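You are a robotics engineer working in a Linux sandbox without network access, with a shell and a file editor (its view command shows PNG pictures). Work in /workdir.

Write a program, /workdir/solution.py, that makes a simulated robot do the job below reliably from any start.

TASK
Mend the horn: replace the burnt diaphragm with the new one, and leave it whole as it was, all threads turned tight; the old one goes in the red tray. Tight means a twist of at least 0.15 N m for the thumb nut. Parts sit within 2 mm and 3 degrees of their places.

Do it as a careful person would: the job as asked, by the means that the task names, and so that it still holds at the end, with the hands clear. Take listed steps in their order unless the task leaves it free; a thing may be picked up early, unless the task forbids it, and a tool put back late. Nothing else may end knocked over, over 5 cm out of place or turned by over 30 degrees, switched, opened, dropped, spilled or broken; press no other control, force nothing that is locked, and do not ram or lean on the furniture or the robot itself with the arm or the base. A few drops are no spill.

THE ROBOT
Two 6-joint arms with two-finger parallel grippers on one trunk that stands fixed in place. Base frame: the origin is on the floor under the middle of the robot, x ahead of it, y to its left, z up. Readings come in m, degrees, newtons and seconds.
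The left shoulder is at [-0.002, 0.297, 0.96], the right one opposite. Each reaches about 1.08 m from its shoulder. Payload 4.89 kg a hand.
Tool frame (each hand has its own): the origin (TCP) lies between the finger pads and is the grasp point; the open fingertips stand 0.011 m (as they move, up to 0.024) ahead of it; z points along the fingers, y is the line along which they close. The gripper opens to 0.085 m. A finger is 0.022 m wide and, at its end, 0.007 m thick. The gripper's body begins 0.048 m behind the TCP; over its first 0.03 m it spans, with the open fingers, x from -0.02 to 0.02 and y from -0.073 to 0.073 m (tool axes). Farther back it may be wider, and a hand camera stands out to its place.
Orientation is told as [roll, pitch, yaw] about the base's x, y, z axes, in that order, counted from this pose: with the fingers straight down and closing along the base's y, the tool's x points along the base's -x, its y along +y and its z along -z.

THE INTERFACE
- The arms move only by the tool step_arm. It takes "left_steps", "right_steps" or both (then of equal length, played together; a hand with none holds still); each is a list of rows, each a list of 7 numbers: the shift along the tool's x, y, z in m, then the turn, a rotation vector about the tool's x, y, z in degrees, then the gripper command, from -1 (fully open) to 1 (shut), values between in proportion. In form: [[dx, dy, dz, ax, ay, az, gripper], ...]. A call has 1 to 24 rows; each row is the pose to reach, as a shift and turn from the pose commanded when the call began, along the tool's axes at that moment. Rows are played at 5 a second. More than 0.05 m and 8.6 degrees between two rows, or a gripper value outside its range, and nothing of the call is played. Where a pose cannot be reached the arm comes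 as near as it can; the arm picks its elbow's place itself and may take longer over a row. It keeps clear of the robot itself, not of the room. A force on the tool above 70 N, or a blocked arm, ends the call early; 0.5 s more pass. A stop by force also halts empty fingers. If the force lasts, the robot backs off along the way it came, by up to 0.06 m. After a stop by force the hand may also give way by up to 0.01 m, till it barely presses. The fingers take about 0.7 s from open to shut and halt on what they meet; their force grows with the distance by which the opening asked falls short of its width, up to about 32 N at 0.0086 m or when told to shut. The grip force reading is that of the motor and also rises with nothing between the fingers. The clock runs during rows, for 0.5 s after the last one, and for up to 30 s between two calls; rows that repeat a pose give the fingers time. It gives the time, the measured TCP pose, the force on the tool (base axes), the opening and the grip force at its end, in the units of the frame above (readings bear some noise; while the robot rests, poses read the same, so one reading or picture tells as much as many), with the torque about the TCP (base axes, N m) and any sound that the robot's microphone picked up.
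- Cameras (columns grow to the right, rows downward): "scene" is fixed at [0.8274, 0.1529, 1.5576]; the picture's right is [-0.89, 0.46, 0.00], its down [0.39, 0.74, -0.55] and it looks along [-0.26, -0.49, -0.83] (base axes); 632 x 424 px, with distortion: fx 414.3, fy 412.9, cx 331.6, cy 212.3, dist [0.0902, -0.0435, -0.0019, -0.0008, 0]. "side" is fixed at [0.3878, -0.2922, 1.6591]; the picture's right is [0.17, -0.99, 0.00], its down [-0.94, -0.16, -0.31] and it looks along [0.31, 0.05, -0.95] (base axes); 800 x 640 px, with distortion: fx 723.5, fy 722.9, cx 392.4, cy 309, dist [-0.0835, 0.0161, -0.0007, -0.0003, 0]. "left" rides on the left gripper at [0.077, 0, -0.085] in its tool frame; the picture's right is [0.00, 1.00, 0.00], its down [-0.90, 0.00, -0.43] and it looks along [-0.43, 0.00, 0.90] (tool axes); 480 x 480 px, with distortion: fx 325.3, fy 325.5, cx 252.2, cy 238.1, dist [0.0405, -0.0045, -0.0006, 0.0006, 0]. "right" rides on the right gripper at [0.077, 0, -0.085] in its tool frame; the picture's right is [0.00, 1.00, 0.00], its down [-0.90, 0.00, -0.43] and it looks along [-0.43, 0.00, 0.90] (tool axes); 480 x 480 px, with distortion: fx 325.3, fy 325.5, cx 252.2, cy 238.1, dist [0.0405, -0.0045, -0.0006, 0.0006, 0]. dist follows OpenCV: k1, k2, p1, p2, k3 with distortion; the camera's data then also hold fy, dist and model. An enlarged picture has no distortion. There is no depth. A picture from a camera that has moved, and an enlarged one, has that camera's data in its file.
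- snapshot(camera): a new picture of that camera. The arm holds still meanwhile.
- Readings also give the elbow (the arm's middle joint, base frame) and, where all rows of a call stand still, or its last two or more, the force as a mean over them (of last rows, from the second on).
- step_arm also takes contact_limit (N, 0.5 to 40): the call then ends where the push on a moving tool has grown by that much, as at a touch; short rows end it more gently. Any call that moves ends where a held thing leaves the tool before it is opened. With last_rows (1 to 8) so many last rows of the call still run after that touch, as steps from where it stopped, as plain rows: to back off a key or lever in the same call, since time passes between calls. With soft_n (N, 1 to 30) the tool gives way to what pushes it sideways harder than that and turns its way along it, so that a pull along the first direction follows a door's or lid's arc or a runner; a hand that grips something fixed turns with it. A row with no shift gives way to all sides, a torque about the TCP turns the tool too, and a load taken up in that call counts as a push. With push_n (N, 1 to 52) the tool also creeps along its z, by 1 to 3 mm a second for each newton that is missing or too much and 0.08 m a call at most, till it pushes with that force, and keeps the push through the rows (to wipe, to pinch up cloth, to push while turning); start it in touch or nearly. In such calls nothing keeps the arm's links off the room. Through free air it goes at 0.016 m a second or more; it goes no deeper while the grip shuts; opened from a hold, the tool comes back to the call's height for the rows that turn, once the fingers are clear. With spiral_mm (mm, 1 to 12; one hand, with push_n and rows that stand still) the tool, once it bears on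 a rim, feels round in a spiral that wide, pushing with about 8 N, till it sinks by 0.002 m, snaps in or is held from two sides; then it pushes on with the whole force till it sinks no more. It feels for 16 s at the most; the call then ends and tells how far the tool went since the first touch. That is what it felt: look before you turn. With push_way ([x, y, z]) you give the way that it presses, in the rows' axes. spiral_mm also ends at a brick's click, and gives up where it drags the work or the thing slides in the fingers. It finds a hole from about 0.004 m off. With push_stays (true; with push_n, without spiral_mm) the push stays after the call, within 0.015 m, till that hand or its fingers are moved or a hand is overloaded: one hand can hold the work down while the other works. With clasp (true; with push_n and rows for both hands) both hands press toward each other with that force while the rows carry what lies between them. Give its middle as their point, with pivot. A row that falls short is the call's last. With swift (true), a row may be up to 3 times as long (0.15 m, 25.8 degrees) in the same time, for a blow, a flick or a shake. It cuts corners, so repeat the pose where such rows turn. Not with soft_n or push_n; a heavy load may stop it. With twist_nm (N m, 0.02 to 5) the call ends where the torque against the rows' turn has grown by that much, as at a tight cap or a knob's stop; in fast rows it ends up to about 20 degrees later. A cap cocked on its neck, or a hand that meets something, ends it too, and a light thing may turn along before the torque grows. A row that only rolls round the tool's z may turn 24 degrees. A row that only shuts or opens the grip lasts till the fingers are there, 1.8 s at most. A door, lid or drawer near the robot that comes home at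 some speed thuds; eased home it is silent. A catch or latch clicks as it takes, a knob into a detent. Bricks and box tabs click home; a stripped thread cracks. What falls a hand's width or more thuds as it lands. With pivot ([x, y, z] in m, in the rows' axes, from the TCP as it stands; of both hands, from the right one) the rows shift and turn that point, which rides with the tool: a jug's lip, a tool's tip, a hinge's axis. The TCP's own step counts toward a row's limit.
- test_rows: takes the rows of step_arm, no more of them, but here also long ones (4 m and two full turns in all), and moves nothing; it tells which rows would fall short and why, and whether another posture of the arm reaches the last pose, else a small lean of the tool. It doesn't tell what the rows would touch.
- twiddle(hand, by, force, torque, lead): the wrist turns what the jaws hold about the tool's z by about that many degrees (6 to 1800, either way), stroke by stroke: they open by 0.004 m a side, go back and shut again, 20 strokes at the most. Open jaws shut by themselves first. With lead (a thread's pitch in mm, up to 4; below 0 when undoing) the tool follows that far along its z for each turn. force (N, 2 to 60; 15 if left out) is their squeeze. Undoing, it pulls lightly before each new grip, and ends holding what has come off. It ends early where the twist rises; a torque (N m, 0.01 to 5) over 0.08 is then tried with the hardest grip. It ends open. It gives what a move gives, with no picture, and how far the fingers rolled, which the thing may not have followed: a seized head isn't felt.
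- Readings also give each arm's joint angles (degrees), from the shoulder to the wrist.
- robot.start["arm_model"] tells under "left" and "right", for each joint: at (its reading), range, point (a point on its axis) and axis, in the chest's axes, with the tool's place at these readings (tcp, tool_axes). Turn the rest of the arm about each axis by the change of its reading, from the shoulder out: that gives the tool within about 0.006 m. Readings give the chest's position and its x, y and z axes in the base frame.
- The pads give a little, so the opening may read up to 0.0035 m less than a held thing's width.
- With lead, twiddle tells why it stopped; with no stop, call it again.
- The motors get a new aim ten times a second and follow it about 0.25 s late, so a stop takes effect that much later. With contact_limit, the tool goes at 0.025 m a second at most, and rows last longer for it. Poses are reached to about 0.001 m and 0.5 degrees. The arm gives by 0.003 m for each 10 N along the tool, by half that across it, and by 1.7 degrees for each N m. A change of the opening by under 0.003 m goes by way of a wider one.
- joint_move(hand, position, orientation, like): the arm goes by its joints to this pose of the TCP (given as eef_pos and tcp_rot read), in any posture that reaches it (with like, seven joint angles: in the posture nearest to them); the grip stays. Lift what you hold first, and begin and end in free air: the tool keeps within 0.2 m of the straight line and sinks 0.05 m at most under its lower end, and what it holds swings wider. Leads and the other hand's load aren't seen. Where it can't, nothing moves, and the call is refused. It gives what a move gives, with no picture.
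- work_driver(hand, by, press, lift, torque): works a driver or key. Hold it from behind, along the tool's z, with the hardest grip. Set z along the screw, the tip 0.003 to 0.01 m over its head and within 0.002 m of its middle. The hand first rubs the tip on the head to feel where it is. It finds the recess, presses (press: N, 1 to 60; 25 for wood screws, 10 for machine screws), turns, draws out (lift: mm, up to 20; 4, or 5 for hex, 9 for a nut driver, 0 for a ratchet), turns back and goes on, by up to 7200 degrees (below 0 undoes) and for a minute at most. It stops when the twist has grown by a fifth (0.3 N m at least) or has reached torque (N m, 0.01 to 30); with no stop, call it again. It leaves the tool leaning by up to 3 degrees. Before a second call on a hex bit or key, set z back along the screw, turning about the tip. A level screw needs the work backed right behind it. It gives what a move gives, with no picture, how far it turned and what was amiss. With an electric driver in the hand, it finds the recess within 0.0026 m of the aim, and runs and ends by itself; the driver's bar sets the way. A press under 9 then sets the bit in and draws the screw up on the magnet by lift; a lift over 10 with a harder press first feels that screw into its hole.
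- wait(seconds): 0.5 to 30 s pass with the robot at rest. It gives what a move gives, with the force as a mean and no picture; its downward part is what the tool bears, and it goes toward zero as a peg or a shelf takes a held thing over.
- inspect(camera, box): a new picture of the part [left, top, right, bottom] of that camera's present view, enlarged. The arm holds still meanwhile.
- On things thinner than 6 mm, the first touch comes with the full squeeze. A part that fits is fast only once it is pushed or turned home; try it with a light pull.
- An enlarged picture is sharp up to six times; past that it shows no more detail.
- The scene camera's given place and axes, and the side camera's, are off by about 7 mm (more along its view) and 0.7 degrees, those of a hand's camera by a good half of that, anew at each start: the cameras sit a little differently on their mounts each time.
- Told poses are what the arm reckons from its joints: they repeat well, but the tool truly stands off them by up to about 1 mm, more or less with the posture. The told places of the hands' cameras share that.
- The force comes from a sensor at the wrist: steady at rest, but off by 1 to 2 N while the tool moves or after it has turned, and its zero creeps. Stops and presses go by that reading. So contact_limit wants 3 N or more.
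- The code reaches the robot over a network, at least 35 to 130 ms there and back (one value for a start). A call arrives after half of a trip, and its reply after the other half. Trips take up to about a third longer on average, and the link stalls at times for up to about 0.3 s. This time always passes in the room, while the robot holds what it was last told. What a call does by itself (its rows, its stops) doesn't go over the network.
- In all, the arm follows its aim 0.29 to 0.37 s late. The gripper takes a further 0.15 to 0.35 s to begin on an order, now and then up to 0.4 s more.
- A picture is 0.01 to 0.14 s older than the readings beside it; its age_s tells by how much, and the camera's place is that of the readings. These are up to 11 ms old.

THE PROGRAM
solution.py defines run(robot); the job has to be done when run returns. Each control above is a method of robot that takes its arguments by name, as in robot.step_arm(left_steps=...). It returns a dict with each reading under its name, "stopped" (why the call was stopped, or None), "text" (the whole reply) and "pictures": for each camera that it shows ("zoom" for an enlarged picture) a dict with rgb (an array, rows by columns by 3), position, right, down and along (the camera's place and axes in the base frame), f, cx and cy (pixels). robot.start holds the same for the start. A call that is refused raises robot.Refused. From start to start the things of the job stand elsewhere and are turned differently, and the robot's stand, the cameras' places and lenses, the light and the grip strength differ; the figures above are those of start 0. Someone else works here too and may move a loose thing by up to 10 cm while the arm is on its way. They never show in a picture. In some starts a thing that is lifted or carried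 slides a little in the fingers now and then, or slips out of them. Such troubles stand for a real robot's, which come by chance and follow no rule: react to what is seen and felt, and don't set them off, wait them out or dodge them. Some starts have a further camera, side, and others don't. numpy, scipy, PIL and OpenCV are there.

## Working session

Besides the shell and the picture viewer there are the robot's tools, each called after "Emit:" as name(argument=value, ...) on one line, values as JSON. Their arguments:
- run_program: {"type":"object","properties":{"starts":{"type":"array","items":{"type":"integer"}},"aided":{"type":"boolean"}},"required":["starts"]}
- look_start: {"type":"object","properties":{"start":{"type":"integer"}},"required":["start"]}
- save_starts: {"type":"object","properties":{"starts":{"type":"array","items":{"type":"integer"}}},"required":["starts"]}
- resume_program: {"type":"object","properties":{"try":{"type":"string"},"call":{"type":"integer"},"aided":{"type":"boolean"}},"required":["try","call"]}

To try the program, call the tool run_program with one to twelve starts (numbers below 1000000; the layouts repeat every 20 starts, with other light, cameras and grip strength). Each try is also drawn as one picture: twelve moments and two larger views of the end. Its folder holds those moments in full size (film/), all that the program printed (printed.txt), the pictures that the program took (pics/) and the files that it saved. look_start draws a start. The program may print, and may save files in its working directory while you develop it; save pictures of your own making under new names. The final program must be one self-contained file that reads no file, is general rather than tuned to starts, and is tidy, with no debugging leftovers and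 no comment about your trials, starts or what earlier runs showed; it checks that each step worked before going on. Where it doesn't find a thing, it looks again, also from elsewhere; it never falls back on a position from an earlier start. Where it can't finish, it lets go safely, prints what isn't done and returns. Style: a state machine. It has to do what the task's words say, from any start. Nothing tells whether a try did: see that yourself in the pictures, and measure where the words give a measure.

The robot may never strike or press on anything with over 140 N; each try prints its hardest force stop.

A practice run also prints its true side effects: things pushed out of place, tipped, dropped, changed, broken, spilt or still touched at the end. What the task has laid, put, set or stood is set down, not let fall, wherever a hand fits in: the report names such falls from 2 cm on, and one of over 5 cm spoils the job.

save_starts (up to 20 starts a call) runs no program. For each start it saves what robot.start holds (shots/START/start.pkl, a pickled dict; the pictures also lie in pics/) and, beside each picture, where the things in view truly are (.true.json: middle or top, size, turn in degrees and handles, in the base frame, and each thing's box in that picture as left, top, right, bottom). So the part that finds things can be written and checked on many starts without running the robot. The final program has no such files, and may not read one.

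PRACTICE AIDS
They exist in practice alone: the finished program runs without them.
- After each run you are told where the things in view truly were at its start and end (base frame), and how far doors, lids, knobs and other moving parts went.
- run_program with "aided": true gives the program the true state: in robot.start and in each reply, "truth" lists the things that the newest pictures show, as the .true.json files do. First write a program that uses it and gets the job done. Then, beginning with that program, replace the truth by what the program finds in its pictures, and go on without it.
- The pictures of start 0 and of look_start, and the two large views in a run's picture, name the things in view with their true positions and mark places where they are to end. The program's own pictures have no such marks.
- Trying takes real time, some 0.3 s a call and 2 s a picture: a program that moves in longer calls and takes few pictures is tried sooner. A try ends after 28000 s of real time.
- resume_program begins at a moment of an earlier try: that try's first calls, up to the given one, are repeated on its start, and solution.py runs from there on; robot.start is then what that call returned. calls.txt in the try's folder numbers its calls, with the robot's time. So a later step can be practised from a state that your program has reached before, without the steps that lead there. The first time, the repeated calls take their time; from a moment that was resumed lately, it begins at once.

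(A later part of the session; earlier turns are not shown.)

View /workdir/pics/m_scene0.png

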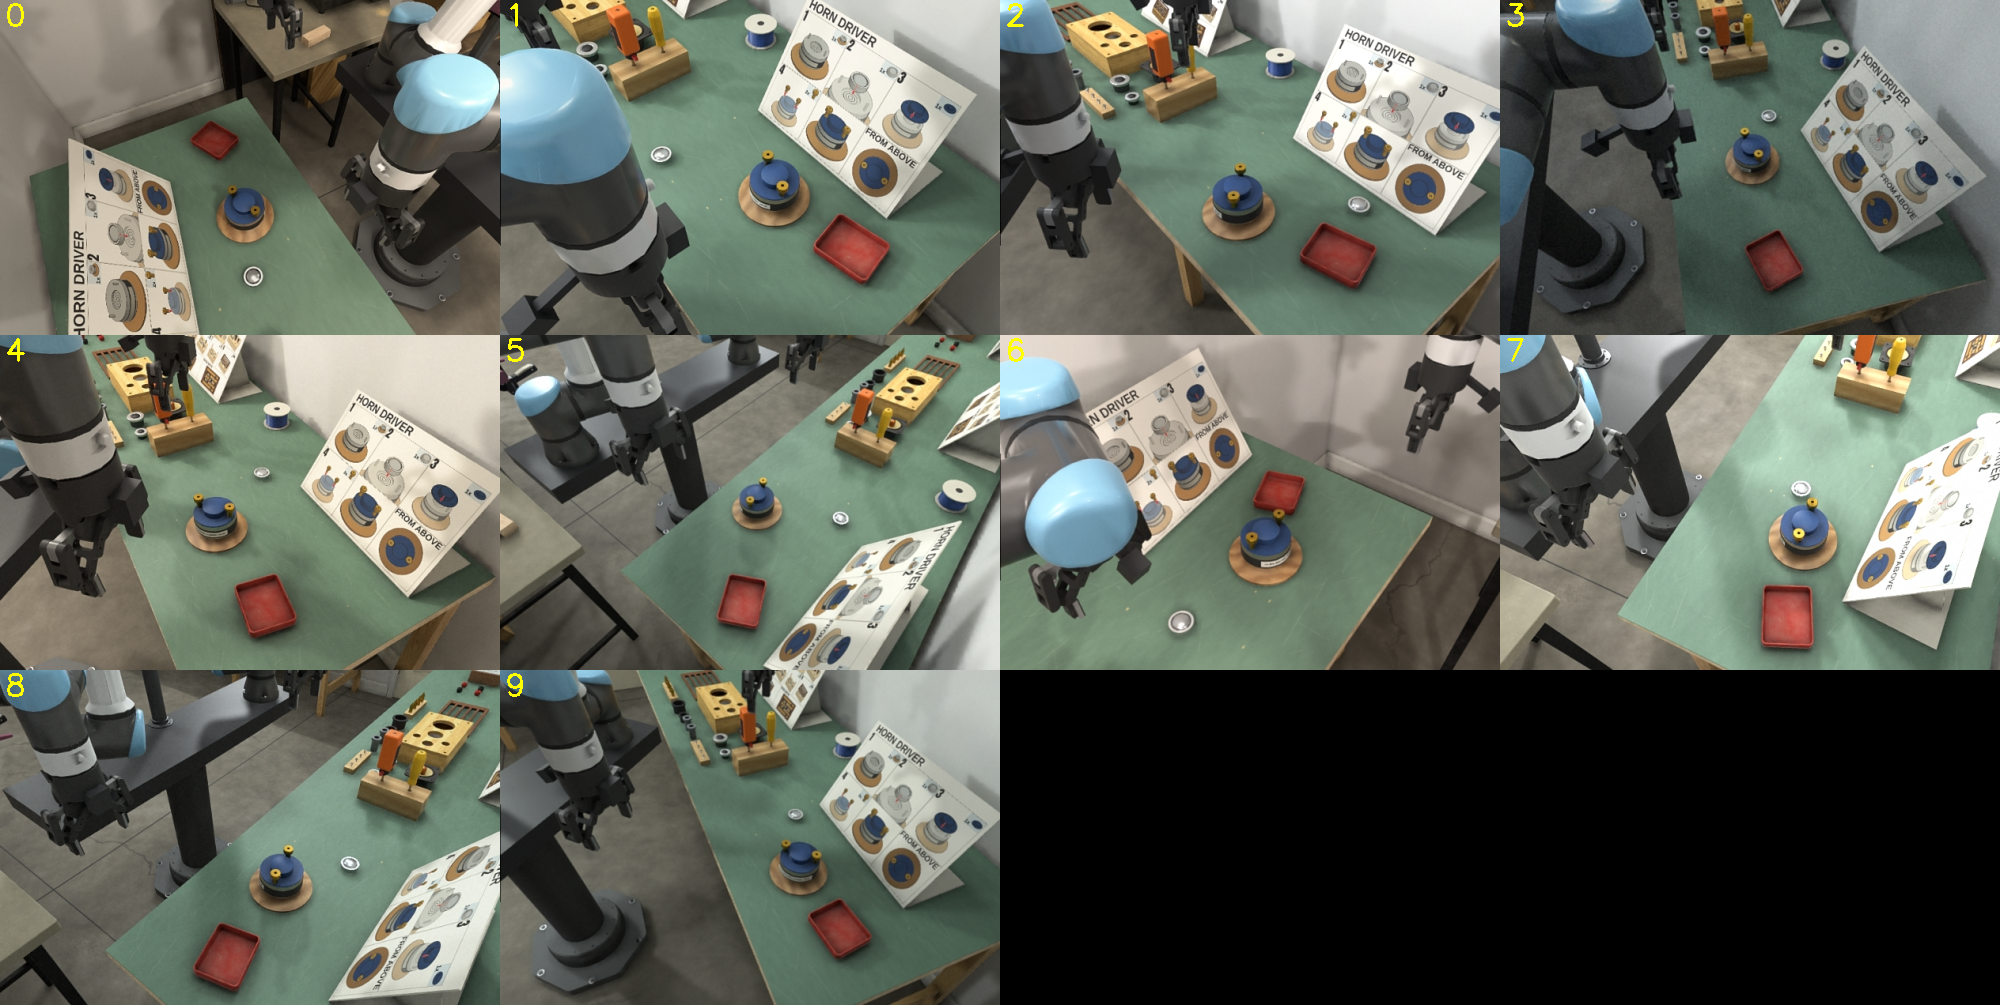

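View /workdir/pics/m_scene1.png

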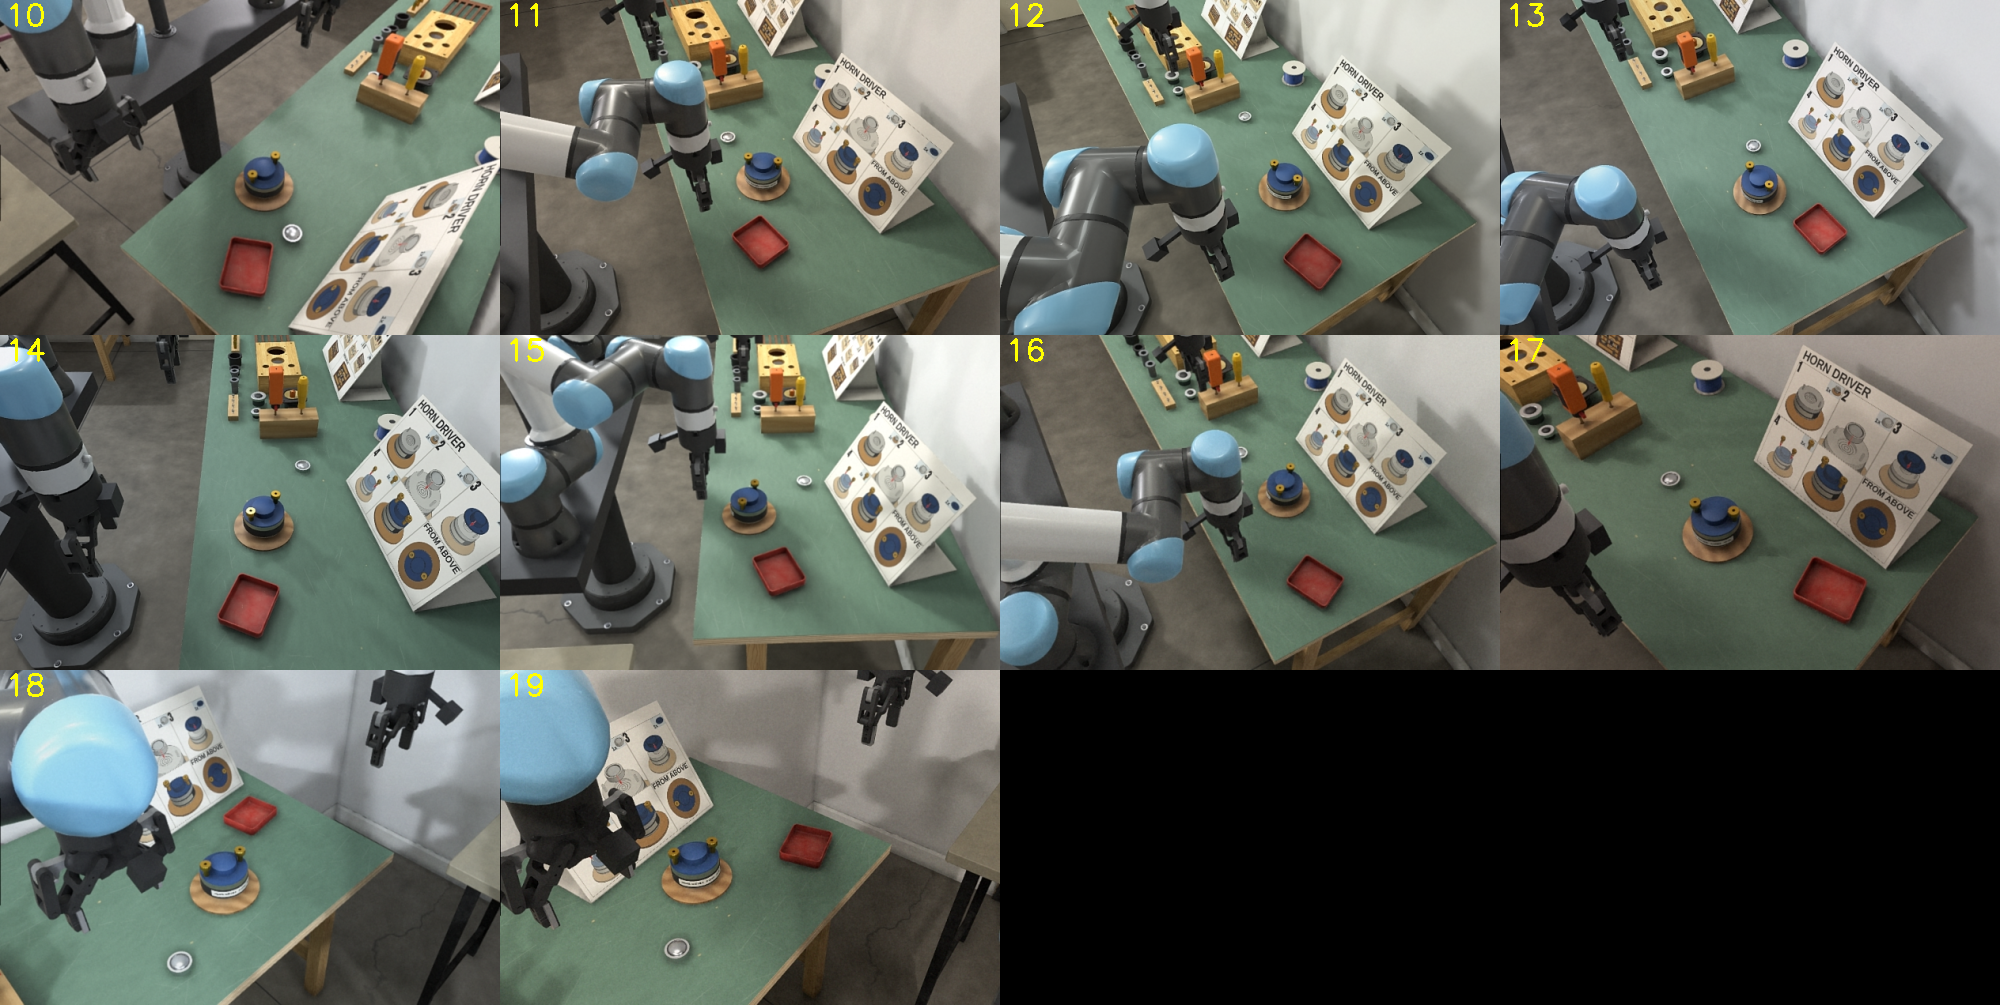

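View /workdir/pics/m_side0.png

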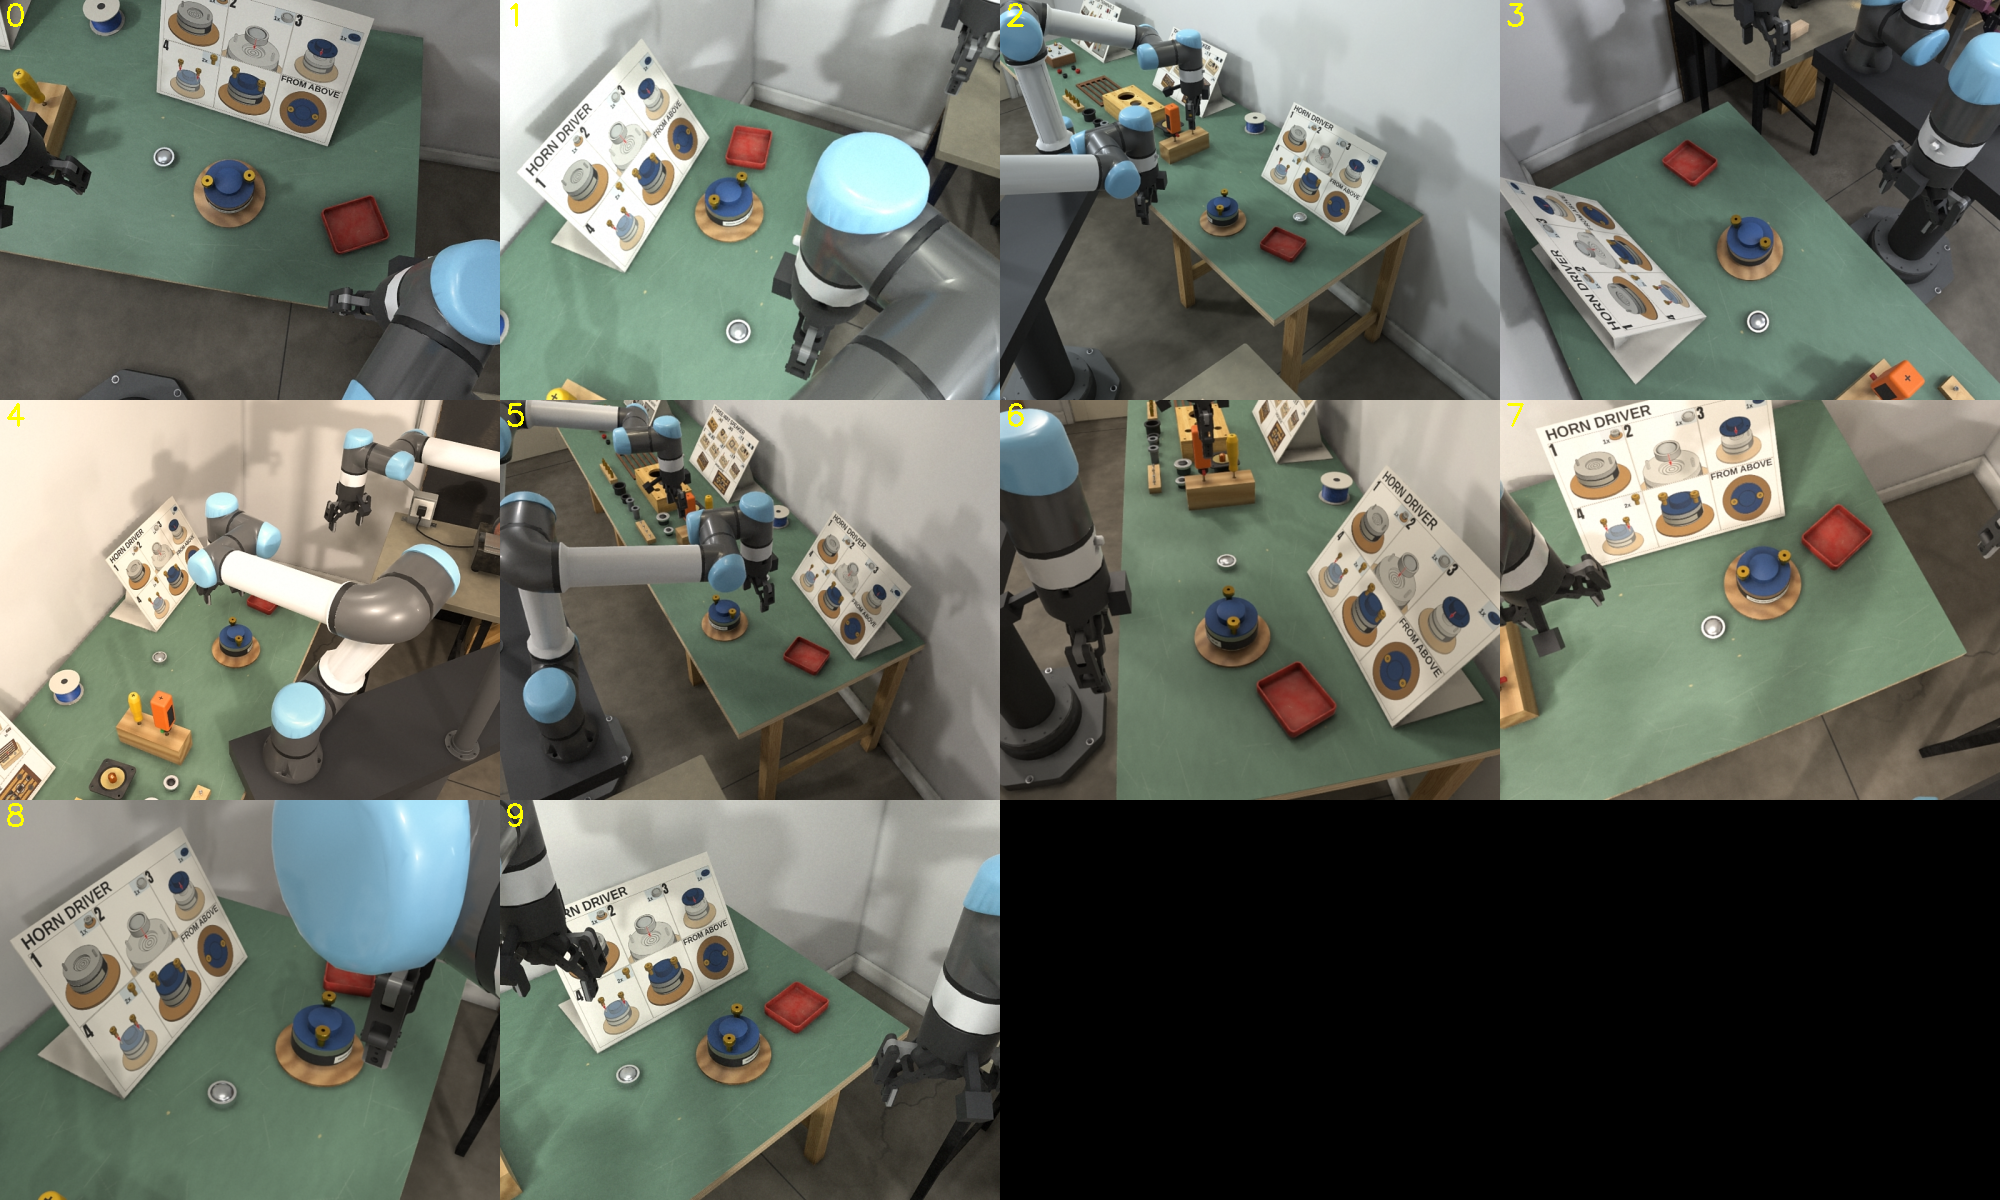

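```bash
mkdir -p /workdir/dev; cd /workdir; cat > dev/lib0.py <<'E'
import numpy as np, cv2, pickle
from scipy.spatial.transform import Rotation as Rot
R0=np.diag([-1.,1,-1])
def rot(rpy): return Rot.from_euler('xyz',rpy,degrees=True).as_matrix()@R0
class Arm:
    def __init__(s,robot,hand):
        s.r=robot; s.h=hand; s.last=robot.start; s.g=-1
        s.sync()
        w=s.last[hand+'_grip_width']
    def sync(s):
        s.p=np.array(s.last[s.h+'_eef_pos']); s.R=rot(s.last[s.h+'_tcp_rot'])
    def show(s,tag=''):
        l=s.last;h=s.h
        print(tag,'t',l['t'],'p',l[h+'_eef_pos'],'r',l[h+'_tcp_rot'],'F',l[h+'_ft_force'],'T',l[h+'_ft_torque'],'w',l[h+'_grip_width'],l[h+'_finger_force'],'stop',l['stopped'])
    def go(s,p=None,R=None,g=None,step=0.04,ang=8,hold=0,**kw):
        p=s.p if p is None else np.array(p,float); R=s.R if R is None else R
        if g is not None: s.g=g
        while True:
            d=s.R.T@(p-s.p); rv=Rot.from_matrix(s.R.T@R).as_rotvec(degrees=True)
            n=max(1,int(np.ceil(max(np.linalg.norm(d)/step,np.linalg.norm(rv)/ang))))
            m=min(n,24-hold)
            rows=[[*(d*i/n),*(rv*i/n),s.g] for i in range(1,m+1)]
            if m==n: rows+=[rows[-1]]*hold
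            rows=[[float(x) for x in r] for r in rows]
            s.last=s.r.step_arm(**{s.h+'_steps':rows},**kw)
            if s.last['stopped']:
                s.sync(); return s.last
            s.p=s.p+s.R@(d*m/n); s.R=s.R@Rot.from_rotvec(rv*m/n,degrees=True).as_matrix()
            if m==n: return s.last
def project(c,P):
    P=np.atleast_2d(P)-c['position']; z=P@c['along']; x=P@c['right']/z; y=P@c['down']/z
    if c.get('dist') is not None:
        k1,k2,p1,p2,k3=c['dist']; r2=x*x+y*y; k=1+k1*r2+k2*r2*r2+k3*r2**3
        x,y=x*k+2*p1*x*y+p2*(r2+2*x*x),y*k+p1*(r2+2*y*y)+2*p2*x*y
    return np.stack([c['cx']+c['f']*x,c['cy']+c.get('fy',c['f'])*y],1)
def zoom(robot,cam,c,P,half):
    u=project(c,P)[0]
    return robot.inspect(camera=cam,box=[int(u[0]-half),int(u[1]-half),int(u[0]+half),int(u[1]+half)])
def truth(rep,name):
    t=rep['truth']; t=t['things'] if isinstance(t,dict) else t
    return [x for x in t if x['name']==name]
E
cat dev/lib0.py > solution.py; cat >> solution.py <<'E'
def run(robot):
    print(robot.start['truth'])
    r=robot.inspect(camera='side',box=[250,0,600,240]); print(r['text']); print({k:v for k,v in r['pictures']['zoom'].items() if k!='rgb'}, r['pictures']['zoom']['rgb'].shape)
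    a=Arm(robot,'right')
    H=np.array(truth(robot.start,'horn driver')[0]['centre']); D=np.array(truth(robot.start,'new diaphragm')[0]['centre'])
    r=a.go([H[0],H[1]-0.05,1.0],rot([0,-40,0])); print(r['text'], r.get('pictures',{}).keys())
    r=robot.snapshot(camera='right')
    robot.inspect(camera='right',box=[120,100,360,340])
    a.go([H[0],H[1],0.87],rot([0,0,17])); a.show()
    r=robot.snapshot(camera='right'); c=r['pictures']['right']
    r=zoom(robot,'right',c,[H[0],H[1],0.79],120); print(r['truth'])
    a.go([H[0]-0.06,H[1],0.85],rot([0,-35,0])); a.show()
    r=robot.snapshot(camera='right'); c=r['pictures']['right']
    zoom(robot,'right',c,[H[0],H[1],0.79],120)
    a.go([H[0],H[1],0.90],rot([0,0,0])); a.show()
    l=Arm(robot,'left'); l.go([0.45,0.35,1.1])
    a.go([D[0],D[1],0.90])
    a.go([D[0],D[1],0.78]); a.show()
    r=robot.snapshot(camera='right'); c=r['pictures']['right']
    zoom(robot,'right',c,D,70)
    a.go([D[0]-0.05,D[1],0.78],rot([0,-35,0])); a.show()
    r=robot.snapshot(camera='right'); c=r['pictures']['right']
    zoom(robot,'right',c,D,70)
    a.go([D[0]-0.05,D[1],0.95],rot([0,0,0])); a.show()
E
```

```text
(no output)
```

Emit:
run_program(starts=[0], aided=true)

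```text
start 0: the program ran to its end; ended at 18 s after 20 calls; force stops 0; side effects: none; picture: runs/002_start0/film.png
truly, at the start (base frame, m): horn driver middle [0.688, -0.218, 0.76], turned -73.0 degrees; new diaphragm middle [0.744, -0.06, 0.729], turned 29.0 degrees; back cover middle [0.688, -0.218, 0.794], turned -73.0 degrees; thumb nut middle [0.676, -0.178, 0.803], turned -73.0 degrees; thumb nut middle [0.7, -0.258, 0.803], turned -73.0 degrees; tray top [0.658, -0.492, 0.724], turned -64.0 degrees; electric cross screwdriver middle [0.717, 0.214, 0.879], turned 0.0 degrees; way bar (green end pushed in: it drives in; red: o middle [0.717, 0.209, 0.828], slid to 0.005 (shut -0.005, open 0.005); electric cross screwdriver shaft middle [0.717, 0.215, 0.775], turned to 0.0 degrees (shut 0.0, open 360.0); cross screwdriver middle [0.801, 0.215, 0.821], turned 0.0 degrees; red tray middle [0.658, -0.492, 0.732], turned -64.0 degrees; tool block middle [0.76, 0.215, 0.755], turned 0.0 degrees; woofer screw middle [0.575, 0.309, 0.742], turned -90.0 degrees; dome tweeter middle [0.658, 0.312, 0.734], turned -90.0 degrees
truly, at the end (base frame, m): horn driver middle [0.688, -0.218, 0.76], turned -73.0 degrees; new diaphragm middle [0.744, -0.06, 0.729], turned 29.0 degrees; back cover middle [0.688, -0.218, 0.794], turned -73.0 degrees; thumb nut middle [0.676, -0.178, 0.803], turned -73.0 degrees; thumb nut middle [0.7, -0.258, 0.803], turned -73.0 degrees; tray top [0.658, -0.492, 0.724], turned -64.0 degrees; electric cross screwdriver middle [0.717, 0.214, 0.879], turned 0.0 degrees; way bar (green end pushed in: it drives in; red: o middle [0.717, 0.209, 0.828], slid to 0.005 (shut -0.005, open 0.005); cross screwdriver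 middle [0.801, 0.215, 0.821], turned 0.0 degrees; electric cross screwdriver shaft middle [0.717, 0.215, 0.775], turned to 0.0 degrees (shut 0.0, open 360.0); leaflet middle [0.964, -0.227, 0.853], turned -100.0 degrees; tool block middle [0.76, 0.215, 0.755], turned 0.0 degrees; woofer screw middle [0.575, 0.309, 0.742], turned -90.0 degrees; screw block middle [0.575, 0.36, 0.73], turned -90.0 degrees; dome tweeter middle [0.658, 0.312, 0.734], turned -90.0 degrees
truly, parts that move: way bar (green end pushed in: it drives in; red: o slides from -5 (shut) to 5 (open) mm: 5 at the start, 5 to 5 on the way, 5 at the end; electric cross screwdriver shaft turns from 0 (shut) to 360 (open) degrees: 0 at the start, 0 to 0 on the way, 0 at the end
739]}, {'name': 'back cover', 'centre': [0.688, -0.218, 0.794], 'size': [0.102, 0.102, 0.022], 'yaw': -73.0, 'tilt': 0, 'foot_top_z': [0.783, 0.805]}, {'name': 'thumb nut', 'centre': [0.676, -0.178, 0.803], 'size': [0.024, 0.024, 0.032], 'yaw': -73.0, 'tilt': 0, 'foot_top_z': [0.787, 0.819]}, {'name': 'thumb nut', 'centre': [0.7, -0.258, 0.803], 'size': [0.024, 0.024, 0.032], 'yaw': -73.0, 'tilt': 0, 'foot_top_z': [0.787, 0.819]}, {'name': 'tray', 'top': [0.658, -0.492, 0.724], 'size': [0.114, 0.094], 'yaw': -64.0}, {'name': 'leaflet', 'centre': [0.964, -0.227, 0.853], 'size': [0.42, 0.193, 0.265], 'yaw': -100.0, 'tilt': 0, 'foot_top_z': [0.72, 0.985]}, {'name': 'electric cross screwdriver', 'centre': [0.717, 0.214, 0.879], 'size': [0.042, 0.042, 0.134], 'yaw': 0.0, 'tilt': 0, 'foot_top_z': [0.812, 0.946]}, {'name': 'red tray', 'centre': [0.658, -0.492, 0.732], 'size': [0.12, 0.1, 0.025], 'yaw': -64.0, 'tilt': 0, 'foot_top_z': [0.72, 0.745]}, {'name': 'way bar (green end pushed in: it drives in; red: o', 'centre': [0.717, 0.209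, 0.828], 'moves': 'slides', 'axis': [0.0, -1.0, -0.01], 'now': 0.005, 'shut_open': [-0.005, 0.005]}, {'name': 'electric cross screwdriver shaft', 'centre': [0.717, 0.215, 0.775], 'moves': 'turns', 'axis': [0.0, -0.01, 1.0], 'pivot': [0.718, 0.215, 0.726], 'now': 0.0, 'shut_open': [0.0, 360.0]}, {'name': 'cross screwdriver', 'centre': [0.801, 0.215, 0.821], 'size': [0.032, 0.028, 0.19], 'yaw': 0.0, 'tilt': 1, 'foot_top_z': [0.726, 0.916]}, {'name': 'tool block', 'centre': [0.76, 0.215, 0.755], 'size': [0.19, 0.07, 0.07], 'yaw': 0.0, 'tilt': 0, 'foot_top_z': [0.72, 0.79]}, {'name': 'woofer screw', 'centre': [0.575, 0.309, 0.742], 'size': [0.009, 0.009, 0.02], 'yaw': -90.0, 'tilt': 0, 'foot_top_z': [0.732, 0.752]}, {'name': 'dome tweeter', 'centre': [0.658, 0.312, 0.734], 'size': [0.04, 0.04, 0.028], 'yaw': -90.0, 'tilt': 0, 'foot_top_z': [0.72, 0.748]}]
 t 6.6 p [0.6285, -0.218, 0.8505] r [-0.2, -35.0, 0.1] F [0.0, -1.3, 0.4] T [0.16, 0.05, 0.11] w 0.0851 0.0 stop None
 t 8.6 p [0.6884, -0.2183, 0.8998] r [0.1, 0.0, 0.0] F [0.2, -0.1, -0.6] T [-0.02, 0.04, -0.01] w 0.0851 0.0 stop None
 t 14.2 p [0.7454, -0.0606, 0.7801] r [0.1, 0.0, 0.0] F [0.9, 0.2, 0.6] T [-0.04, 0.12, 0.0] w 0.0851 0.1 stop None
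 t 16.2 p [0.695, -0.0606, 0.7804] r [0.1, -35.0, 0.1] F [-0.2, -1.1, 0.2] T [0.14, 0.0, 0.12] w 0.0851 0.0 stop None
 t 18.1 p [0.6937, -0.0606, 0.9503] r [-0.1, -0.2, 0.0] F [0.9, 0.2, -0.1] T [-0.04, 0.14, -0.02] w 0.0851 0.1 stop None
```

```bash
cd /workdir; ls runs/002_start0 runs/002_start0/pics; cut -c1-600 runs/002_start0/printed.txt | head -70; cat runs/002_start0/calls.txt | cut -c1-200
```

```text
runs/002_start0:
calls.txt
film
film.png
pics
printed.txt
solution.py

runs/002_start0/pics:
000_left.json
000_left.png
000_right.json
000_right.png
000_scene.json
000_scene.png
000_side.json
000_side.png
001_zoom.json
001_zoom.png
003_right.json
003_right.png
004_zoom.json
004_zoom.png
006_right.json
006_right.png
007_zoom.json
007_zoom.png
010_right.json
010_right.png
011_zoom.json
011_zoom.png
017_right.json
017_right.png
018_zoom.json
018_zoom.png
020_right.json
020_right.png
021_zoom.json
021_zoom.png
[{'name': 'horn driver', 'centre': [0.688, -0.218, 0.76], 'size': [0.156, 0.156, 0.081], 'yaw': -73.0, 'tilt': 0, 'foot_top_z': [0.72, 0.801]}, {'name': 'new diaphragm', 'centre': [0.744, -0.06, 0.729], 'size': [0.046, 0.046, 0.019], 'yaw': 29.0, 'tilt': 0, 'foot_top_z': [0.72, 0.739]}, {'name': 'back cover', 'centre': [0.688, -0.218, 0.794], 'size': [0.102, 0.102, 0.022], 'yaw': -73.0, 'tilt': 0, 'foot_top_z': [0.783, 0.805]}, {'name': 'thumb nut', 'centre': [0.676, -0.178, 0.803], 'size': [0.024, 0.024, 0.032], 'yaw': -73.0, 'tilt': 0, 'foot_top_z': [0.787, 0.819]}, {'name': 'thumb nut', 'ce
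2.24 times; it has an f, cx and cy of its own
{'position': array([ 0.3878, -0.2922,  1.6591]), 'right': array([ 0.1691, -0.9856,  0.    ]), 'down': array([-0.9356, -0.1605, -0.3145]), 'along': array([ 0.3099,  0.0532, -0.9493]), 'f': 1620.7, 'cx': 324.4, 'cy': 751.2, 'age_s': 0.13} (640, 800, 3)
t: 2.5
left_eef_pos: [0.5602, 0.0202, 1.0414]
left_tcp_rot: [0.0, 0.0, 0.0]
left_ft_force: [0.1, -0.1, -0.2]
left_ft_torque: [0.01, 0.01, -0.01]
left_grip_width: 0.0851
left_finger_force: 0.2
left_joint angles: [26.6, 19.5, 0.0, 81.9, 101.3, 90.0, 26.6]
left_elbow: [0.184, 0.35, 1.3609]
right_eef_pos: [0.6881, -0.2681, 1.0]
right_tcp_rot: [0.3, -39.8, -0.4]
right_ft_force: [-1.0, -1.1, 0.5]
right_ft_torque: [0.15, -0.07, 0.12]
right_grip_width: 0.0851
right_finger_force: 0.0
right_joint angles: [2.1, 13.7, 0.0, 116.1, 169.5, 91.3, 1.9]
right_elbow: [0.16, -0.4088, 1.3728]
right joints allow a turn about the tool's z of: [170.0, -170.0]
chest position: [0.0003, -0.0001, 0.96]
chest axes: [[1.0, 0.0001, 0.0], [-0.0001, 1.0, 0.0], [0.0, 0.0, 1.0]] dict_keys([])
 t 4.7 p [0.6886, -0.2179, 0.8701] r [0.0, -0.1, 17.0] F [0.8, 0.3, 0.2] T [-0.06, 0.12, 0.02] w 0.0851 0.1 stop None
[{'name': 'horn driver', 'centre': [0.688, -0.218, 0.76], 'size': [0.156, 0.156, 0.081], 'yaw': -73.0, 'tilt': 0, 'foot_top_z': [0.72, 0.801]}, {'name': 'new diaphragm', 'centre': [0.744, -0.06, 0.729], 'size': [0.046, 0.046, 0.019], 'yaw': 29.0, 'tilt': 0, 'foot_top_z': [0.72, 0.739]}, {'name': 'back cover', 'centre': [0.688, -0.218, 0.794], 'size': [0.102, 0.102, 0.022], 'yaw': -73.0, 'tilt': 0, 'foot_top_z': [0.783, 0.805]}, {'name': 'thumb nut', 'centre': [0.676, -0.178, 0.803], 'size': [0.024, 0.024, 0.032], 'yaw': -73.0, 'tilt': 0, 'foot_top_z': [0.787, 0.819]}, {'name': 'thumb nut', 'ce
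 t 6.6 p [0.6285, -0.218, 0.8505] r [-0.2, -35.0, 0.1] F [0.0, -1.3, 0.4] T [0.16, 0.05, 0.11] w 0.0851 0.0 stop None
 t 8.6 p [0.6884, -0.2183, 0.8998] r [0.1, 0.0, 0.0] F [0.2, -0.1, -0.6] T [-0.02, 0.04, -0.01] w 0.0851 0.0 stop None
 t 14.2 p [0.7454, -0.0606, 0.7801] r [0.1, 0.0, 0.0] F [0.9, 0.2, 0.6] T [-0.04, 0.12, 0.0] w 0.0851 0.1 stop None
 t 16.2 p [0.695, -0.0606, 0.7804] r [0.1, -35.0, 0.1] F [-0.2, -1.1, 0.2] T [0.14, 0.0, 0.12] w 0.0851 0.0 stop None
 t 18.1 p [0.6937, -0.0606, 0.9503] r [-0.1, -0.2, 0.0] F [0.9, 0.2, -0.1] T [-0.04, 0.14, -0.02] w 0.0851 0.1 stop None
1 0.1 s inspect
2 2.5 s step_arm
3 2.6 s snapshot
4 2.7 s inspect
5 4.7 s step_arm
6 4.8 s snapshot
7 4.9 s inspect
8 6.6 s step_arm
9 6.8 s snapshot
10 6.9 s inspect
11 8.6 s step_arm
12 11.1 s step_arm
13 12.9 s step_arm
14 14.2 s step_arm
15 14.3 s snapshot
16 14.4 s inspect
17 16.2 s step_arm
18 16.3 s snapshot
19 16.4 s inspect
20 18.1 s step_arm
```

View /workdir/runs/002_start0/pics/001_zoom.png

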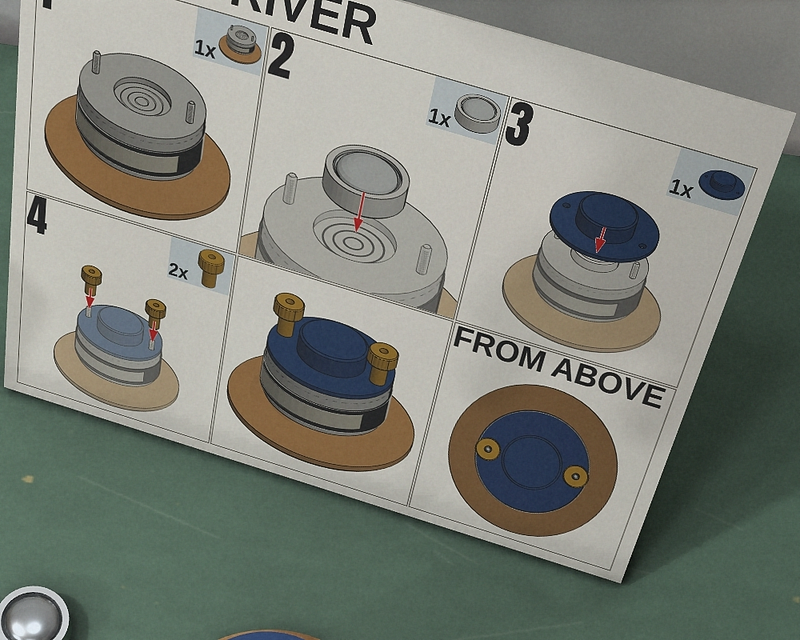

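```bash
cd /workdir; cat > dev/mont.py <<'E'
import sys,cv2,numpy as np,os
def mont(files,out,cols=3,w=480):
    ims=[]
    for f in files:
        im=cv2.imread(f) if isinstance(f,str) else f
        im=cv2.resize(im,(w,int(w*im.shape[0]/im.shape[1])),interpolation=cv2.INTER_AREA if im.shape[1]>w else cv2.INTER_CUBIC)
        if isinstance(f,str): cv2.putText(im,'/'.join(f.split('/')[-3::2]).replace('start','s')[:-4],(3,14),0,0.45,(0,255,255),1)
        ims.append(im)
    h=max(i.shape[0] for i in ims)
    ims=[cv2.copyMakeBorder(i,0,h-i.shape[0],0,0,0) for i in ims]
    cols=min(cols,len(ims))
    while len(ims)%cols: ims.append(np.zeros_like(ims[0]))
    cv2.imwrite(out,np.vstack([np.hstack(ims[r:r+cols]) for r in range(0,len(ims),cols)]))
if __name__=='__main__':
    mont(sys.argv[4:],sys.argv[1],int(sys.argv[2]),int(sys.argv[3]))
E
P=runs/002_start0/pics; python3 dev/mont.py pics/m.png 3 480 $P/003_right.png $P/006_right.png $P/007_zoom.png $P/011_zoom.png $P/018_zoom.png $P/021_zoom.png
```

```text
(no output)
```

View /workdir/pics/m.png

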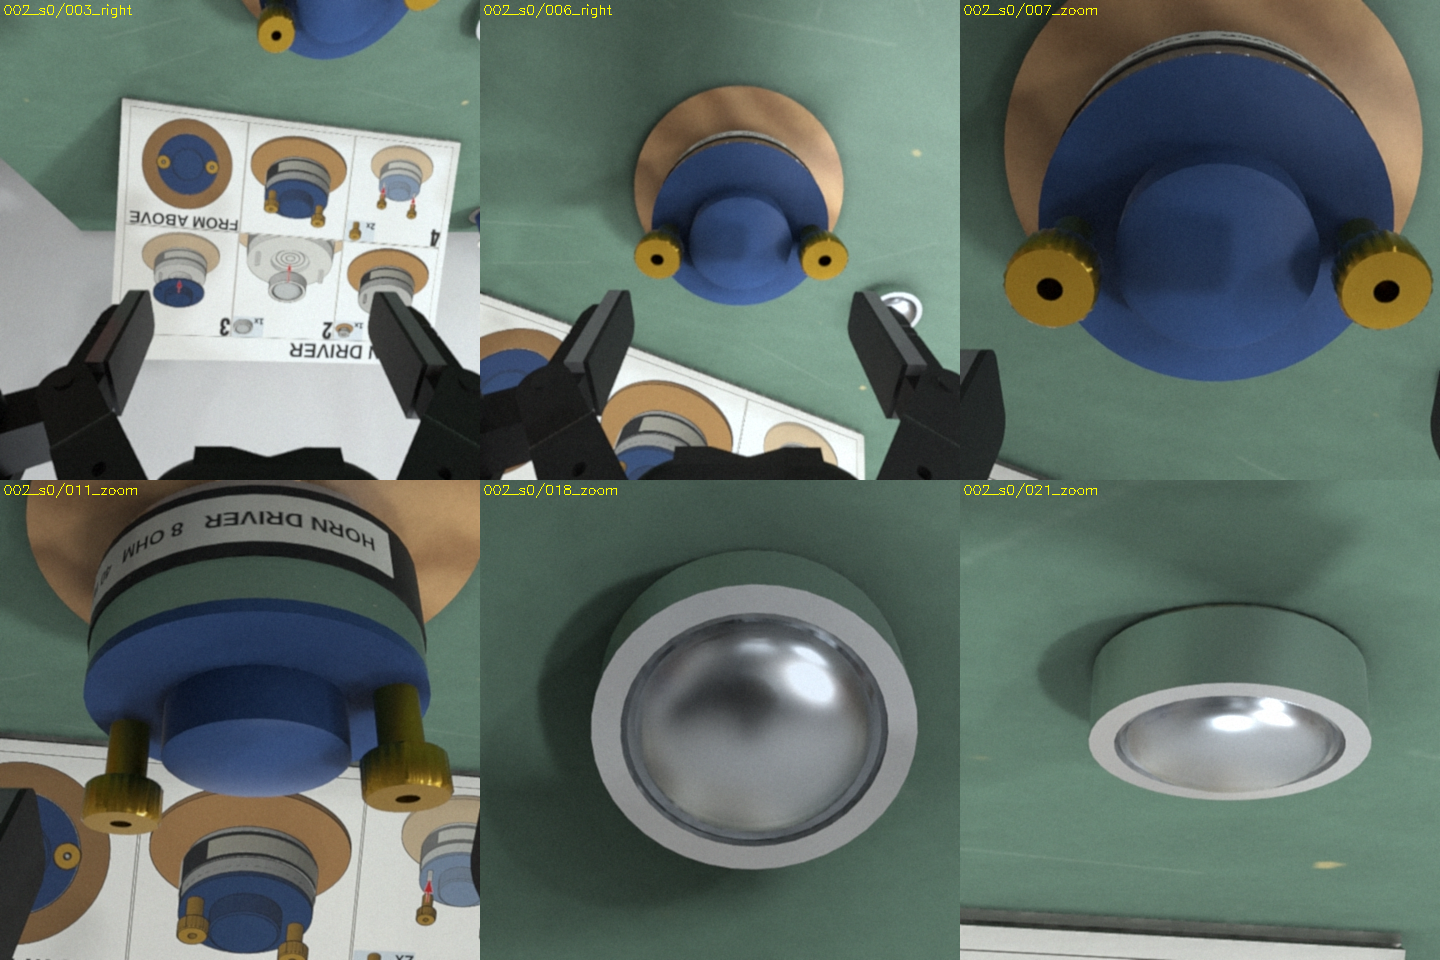

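```bash
cd /workdir; cat dev/lib0.py > solution.py; cat >> solution.py <<'E'
def G(w): return 1-2*w/0.085
def brief(r): 
    print('   >>',' | '.join(l for l in r['text'].split('\n') if not l.startswith(('left_','chest','right_elbow'))))
def run(robot):
    a=Arm(robot,'right')
    H=np.array(truth(robot.start,'horn driver')[0]['centre']); N=[np.array(t['centre']) for t in truth(robot.start,'thumb nut')]
    n=N[1]
    a.go([n[0],n[1],0.90],rot([0,0,0]),g=G(0.04)); a.show()
    a.go([n[0],n[1],0.83],contact_limit=5,hold=2); a.show()
    r=robot.snapshot(camera='right')
    for k in range(6):
        r=robot.twiddle(hand='right',by=-720,lead=-1.0); brief(r); a.last=r
        if k==0: print([k for k in r if k not in robot.start])
        r=robot.inspect(camera='right',box=[150,200,350,400])
        print(truth(r,'thumb nut'),truth(r,'horn driver'))
        if a.last['right_grip_width']<0.026: break
    a.sync(); a.g=1
    a.go(a.p+[0,0,0.03],contact_limit=5); a.show()
    r=robot.snapshot(camera='right')
    print(truth(r,'thumb nut'),truth(r,'horn driver'))
E
```

```text
(no output)
```

Emit:
run_program(starts=[0], aided=true)

```text
start 0: the program ran to its end; ended at 259 s after 13 calls; force stops 0; side effects: hd nut1 is still touched; picture: runs/003_start0/film.png
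truly, at the start (base frame, m): horn driver middle [0.688, -0.218, 0.76], turned -73.0 degrees; new diaphragm middle [0.744, -0.06, 0.729], turned 29.0 degrees; back cover middle [0.688, -0.218, 0.794], turned -73.0 degrees; thumb nut middle [0.676, -0.178, 0.803], turned -73.0 degrees; thumb nut middle [0.7, -0.258, 0.803], turned -73.0 degrees; tray top [0.658, -0.492, 0.724], turned -64.0 degrees; electric cross screwdriver middle [0.717, 0.214, 0.879], turned 0.0 degrees; way bar (green end pushed in: it drives in; red: o middle [0.717, 0.209, 0.828], slid to 0.005 (shut -0.005, open 0.005); electric cross screwdriver shaft middle [0.717, 0.215, 0.775], turned to 0.0 degrees (shut 0.0, open 360.0); cross screwdriver middle [0.801, 0.215, 0.821], turned 0.0 degrees; red tray middle [0.658, -0.492, 0.732], turned -64.0 degrees; tool block middle [0.76, 0.215, 0.755], turned 0.0 degrees; woofer screw middle [0.575, 0.309, 0.742], turned -90.0 degrees; dome tweeter middle [0.658, 0.312, 0.734], turned -90.0 degrees
truly, at the end (base frame, m): horn driver middle [0.688, -0.218, 0.76], turned -73.0 degrees; new diaphragm middle [0.744, -0.06, 0.729], turned 29.0 degrees; back cover middle [0.688, -0.218, 0.794], turned -73.0 degrees; thumb nut middle [0.676, -0.178, 0.803], turned -73.0 degrees; thumb nut middle [0.701, -0.258, 0.844], turned -81.0 degrees; tray top [0.658, -0.492, 0.724], turned -64.0 degrees; leaflet middle [0.964, -0.227, 0.853], turned -100.0 degrees; red tray middle [0.658, -0.492, 0.732], turned -64.0 degrees; electric cross screwdriver middle [0.717, 0.214, 0.879], turned 0.0 degrees; way bar (green end pushed in: it drives in; red: o middle [0.717, 0.209, 0.828], slid to 0.005 (shut -0.005, open 0.005); electric cross screwdriver shaft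 middle [0.717, 0.215, 0.775], turned to 0.0 degrees (shut 0.0, open 360.0); cross screwdriver middle [0.801, 0.215, 0.821], turned 0.0 degrees; tool block middle [0.76, 0.215, 0.755], turned 0.0 degrees; woofer screw middle [0.575, 0.309, 0.742], turned -90.0 degrees; dome tweeter middle [0.658, 0.312, 0.734], turned -90.0 degrees
truly, parts that move: way bar (green end pushed in: it drives in; red: o slides from -5 (shut) to 5 (open) mm: 5 at the start, 5 to 5 on the way, 5 at the end; electric cross screwdriver shaft turns from 0 (shut) to 360 (open) degrees: 0 at the start, 0 to 0 on the way, 0 at the end
032], 'yaw': -73.0, 'tilt': 0, 'foot_top_z': [0.787, 0.819]}, {'name': 'thumb nut', 'centre': [0.7, -0.258, 0.807], 'size': [0.024, 0.024, 0.032], 'yaw': -76.0, 'tilt': 0, 'foot_top_z': [0.791, 0.823]}] [{'name': 'horn driver', 'centre': [0.688, -0.218, 0.76], 'size': [0.156, 0.156, 0.081], 'yaw': -73.0, 'tilt': 0, 'foot_top_z': [0.72, 0.801]}]
   >> t: 201.7 | right_eef_pos: [0.7014, -0.2573, 0.8362] | right_tcp_rot: [-1.3, -0.2, -0.7] | right_ft_force: [-0.7, -0.8, 0.0] | right_mean force: [-0.76, -0.71, 0.02] | right_ft_torque: [0.09, -0.11, 0.02] | right_grip_width: 0.0356 | right_finger_force: 0.0 | right_joint angles: [3.0, 33.7, 0.0, 93.3, 127.1, 91.3, 3.8] | fingers rolled: -720.0 | strokes: 6
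[{'name': 'thumb nut', 'centre': [0.676, -0.178, 0.803], 'size': [0.024, 0.024, 0.032], 'yaw': -73.0, 'tilt': 0, 'foot_top_z': [0.787, 0.819]}, {'name': 'thumb nut', 'centre': [0.7, -0.258, 0.809], 'size': [0.024, 0.024, 0.032], 'yaw': -76.0, 'tilt': 0, 'foot_top_z': [0.793, 0.825]}] [{'name': 'horn driver', 'centre': [0.688, -0.218, 0.76], 'size': [0.156, 0.156, 0.081], 'yaw': -73.0, 'tilt': 0, 'foot_top_z': [0.72, 0.801]}]
   >> t: 256.4 | right_eef_pos: [0.7013, -0.257, 0.8425] | right_tcp_rot: [-0.5, 0.6, 54.8] | right_ft_force: [1.3, 2.1, -1.4] | right_ft_torque: [-0.33, 0.16, 0.0] | right_grip_width: 0.0232 | right_finger_force: 31.9 | right_joint angles: [2.9, 33.1, 0.0, 93.1, 126.2, 90.8, -51.9] | fingers rolled: -418.0 | strokes: 7 | stopped: it has come off its thread and is still held
[{'name': 'thumb nut', 'centre': [0.676, -0.178, 0.803], 'size': [0.024, 0.024, 0.032], 'yaw': -73.0, 'tilt': 0, 'foot_top_z': [0.787, 0.819]}, {'name': 'thumb nut', 'centre': [0.701, -0.258, 0.814], 'size': [0.024, 0.024, 0.032], 'yaw': -81.0, 'tilt': 1, 'foot_top_z': [0.798, 0.83]}] [{'name': 'horn driver', 'centre': [0.688, -0.218, 0.76], 'size': [0.156, 0.156, 0.081], 'yaw': -73.0, 'tilt': 0, 'foot_top_z': [0.72, 0.801]}]
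 t 258.5 p [0.7013, -0.257, 0.8726] r [-0.5, 0.6, 54.8] F [-0.1, -0.2, -0.2] T [0.02, -0.03, 0.0] w 0.0232 31.5 stop None
[{'name': 'thumb nut', 'centre': [0.676, -0.178, 0.803], 'size': [0.024, 0.024, 0.032], 'yaw': -73.0, 'tilt': 0, 'foot_top_z': [0.787, 0.819]}, {'name': 'thumb nut', 'centre': [0.701, -0.258, 0.844], 'size': [0.024, 0.024, 0.032], 'yaw': -81.0, 'tilt': 1, 'foot_top_z': [0.828, 0.86]}] [{'name': 'horn driver', 'centre': [0.688, -0.218, 0.76], 'size': [0.156, 0.156, 0.081], 'yaw': -73.0, 'tilt': 0, 'foot_top_z': [0.72, 0.801]}]
```

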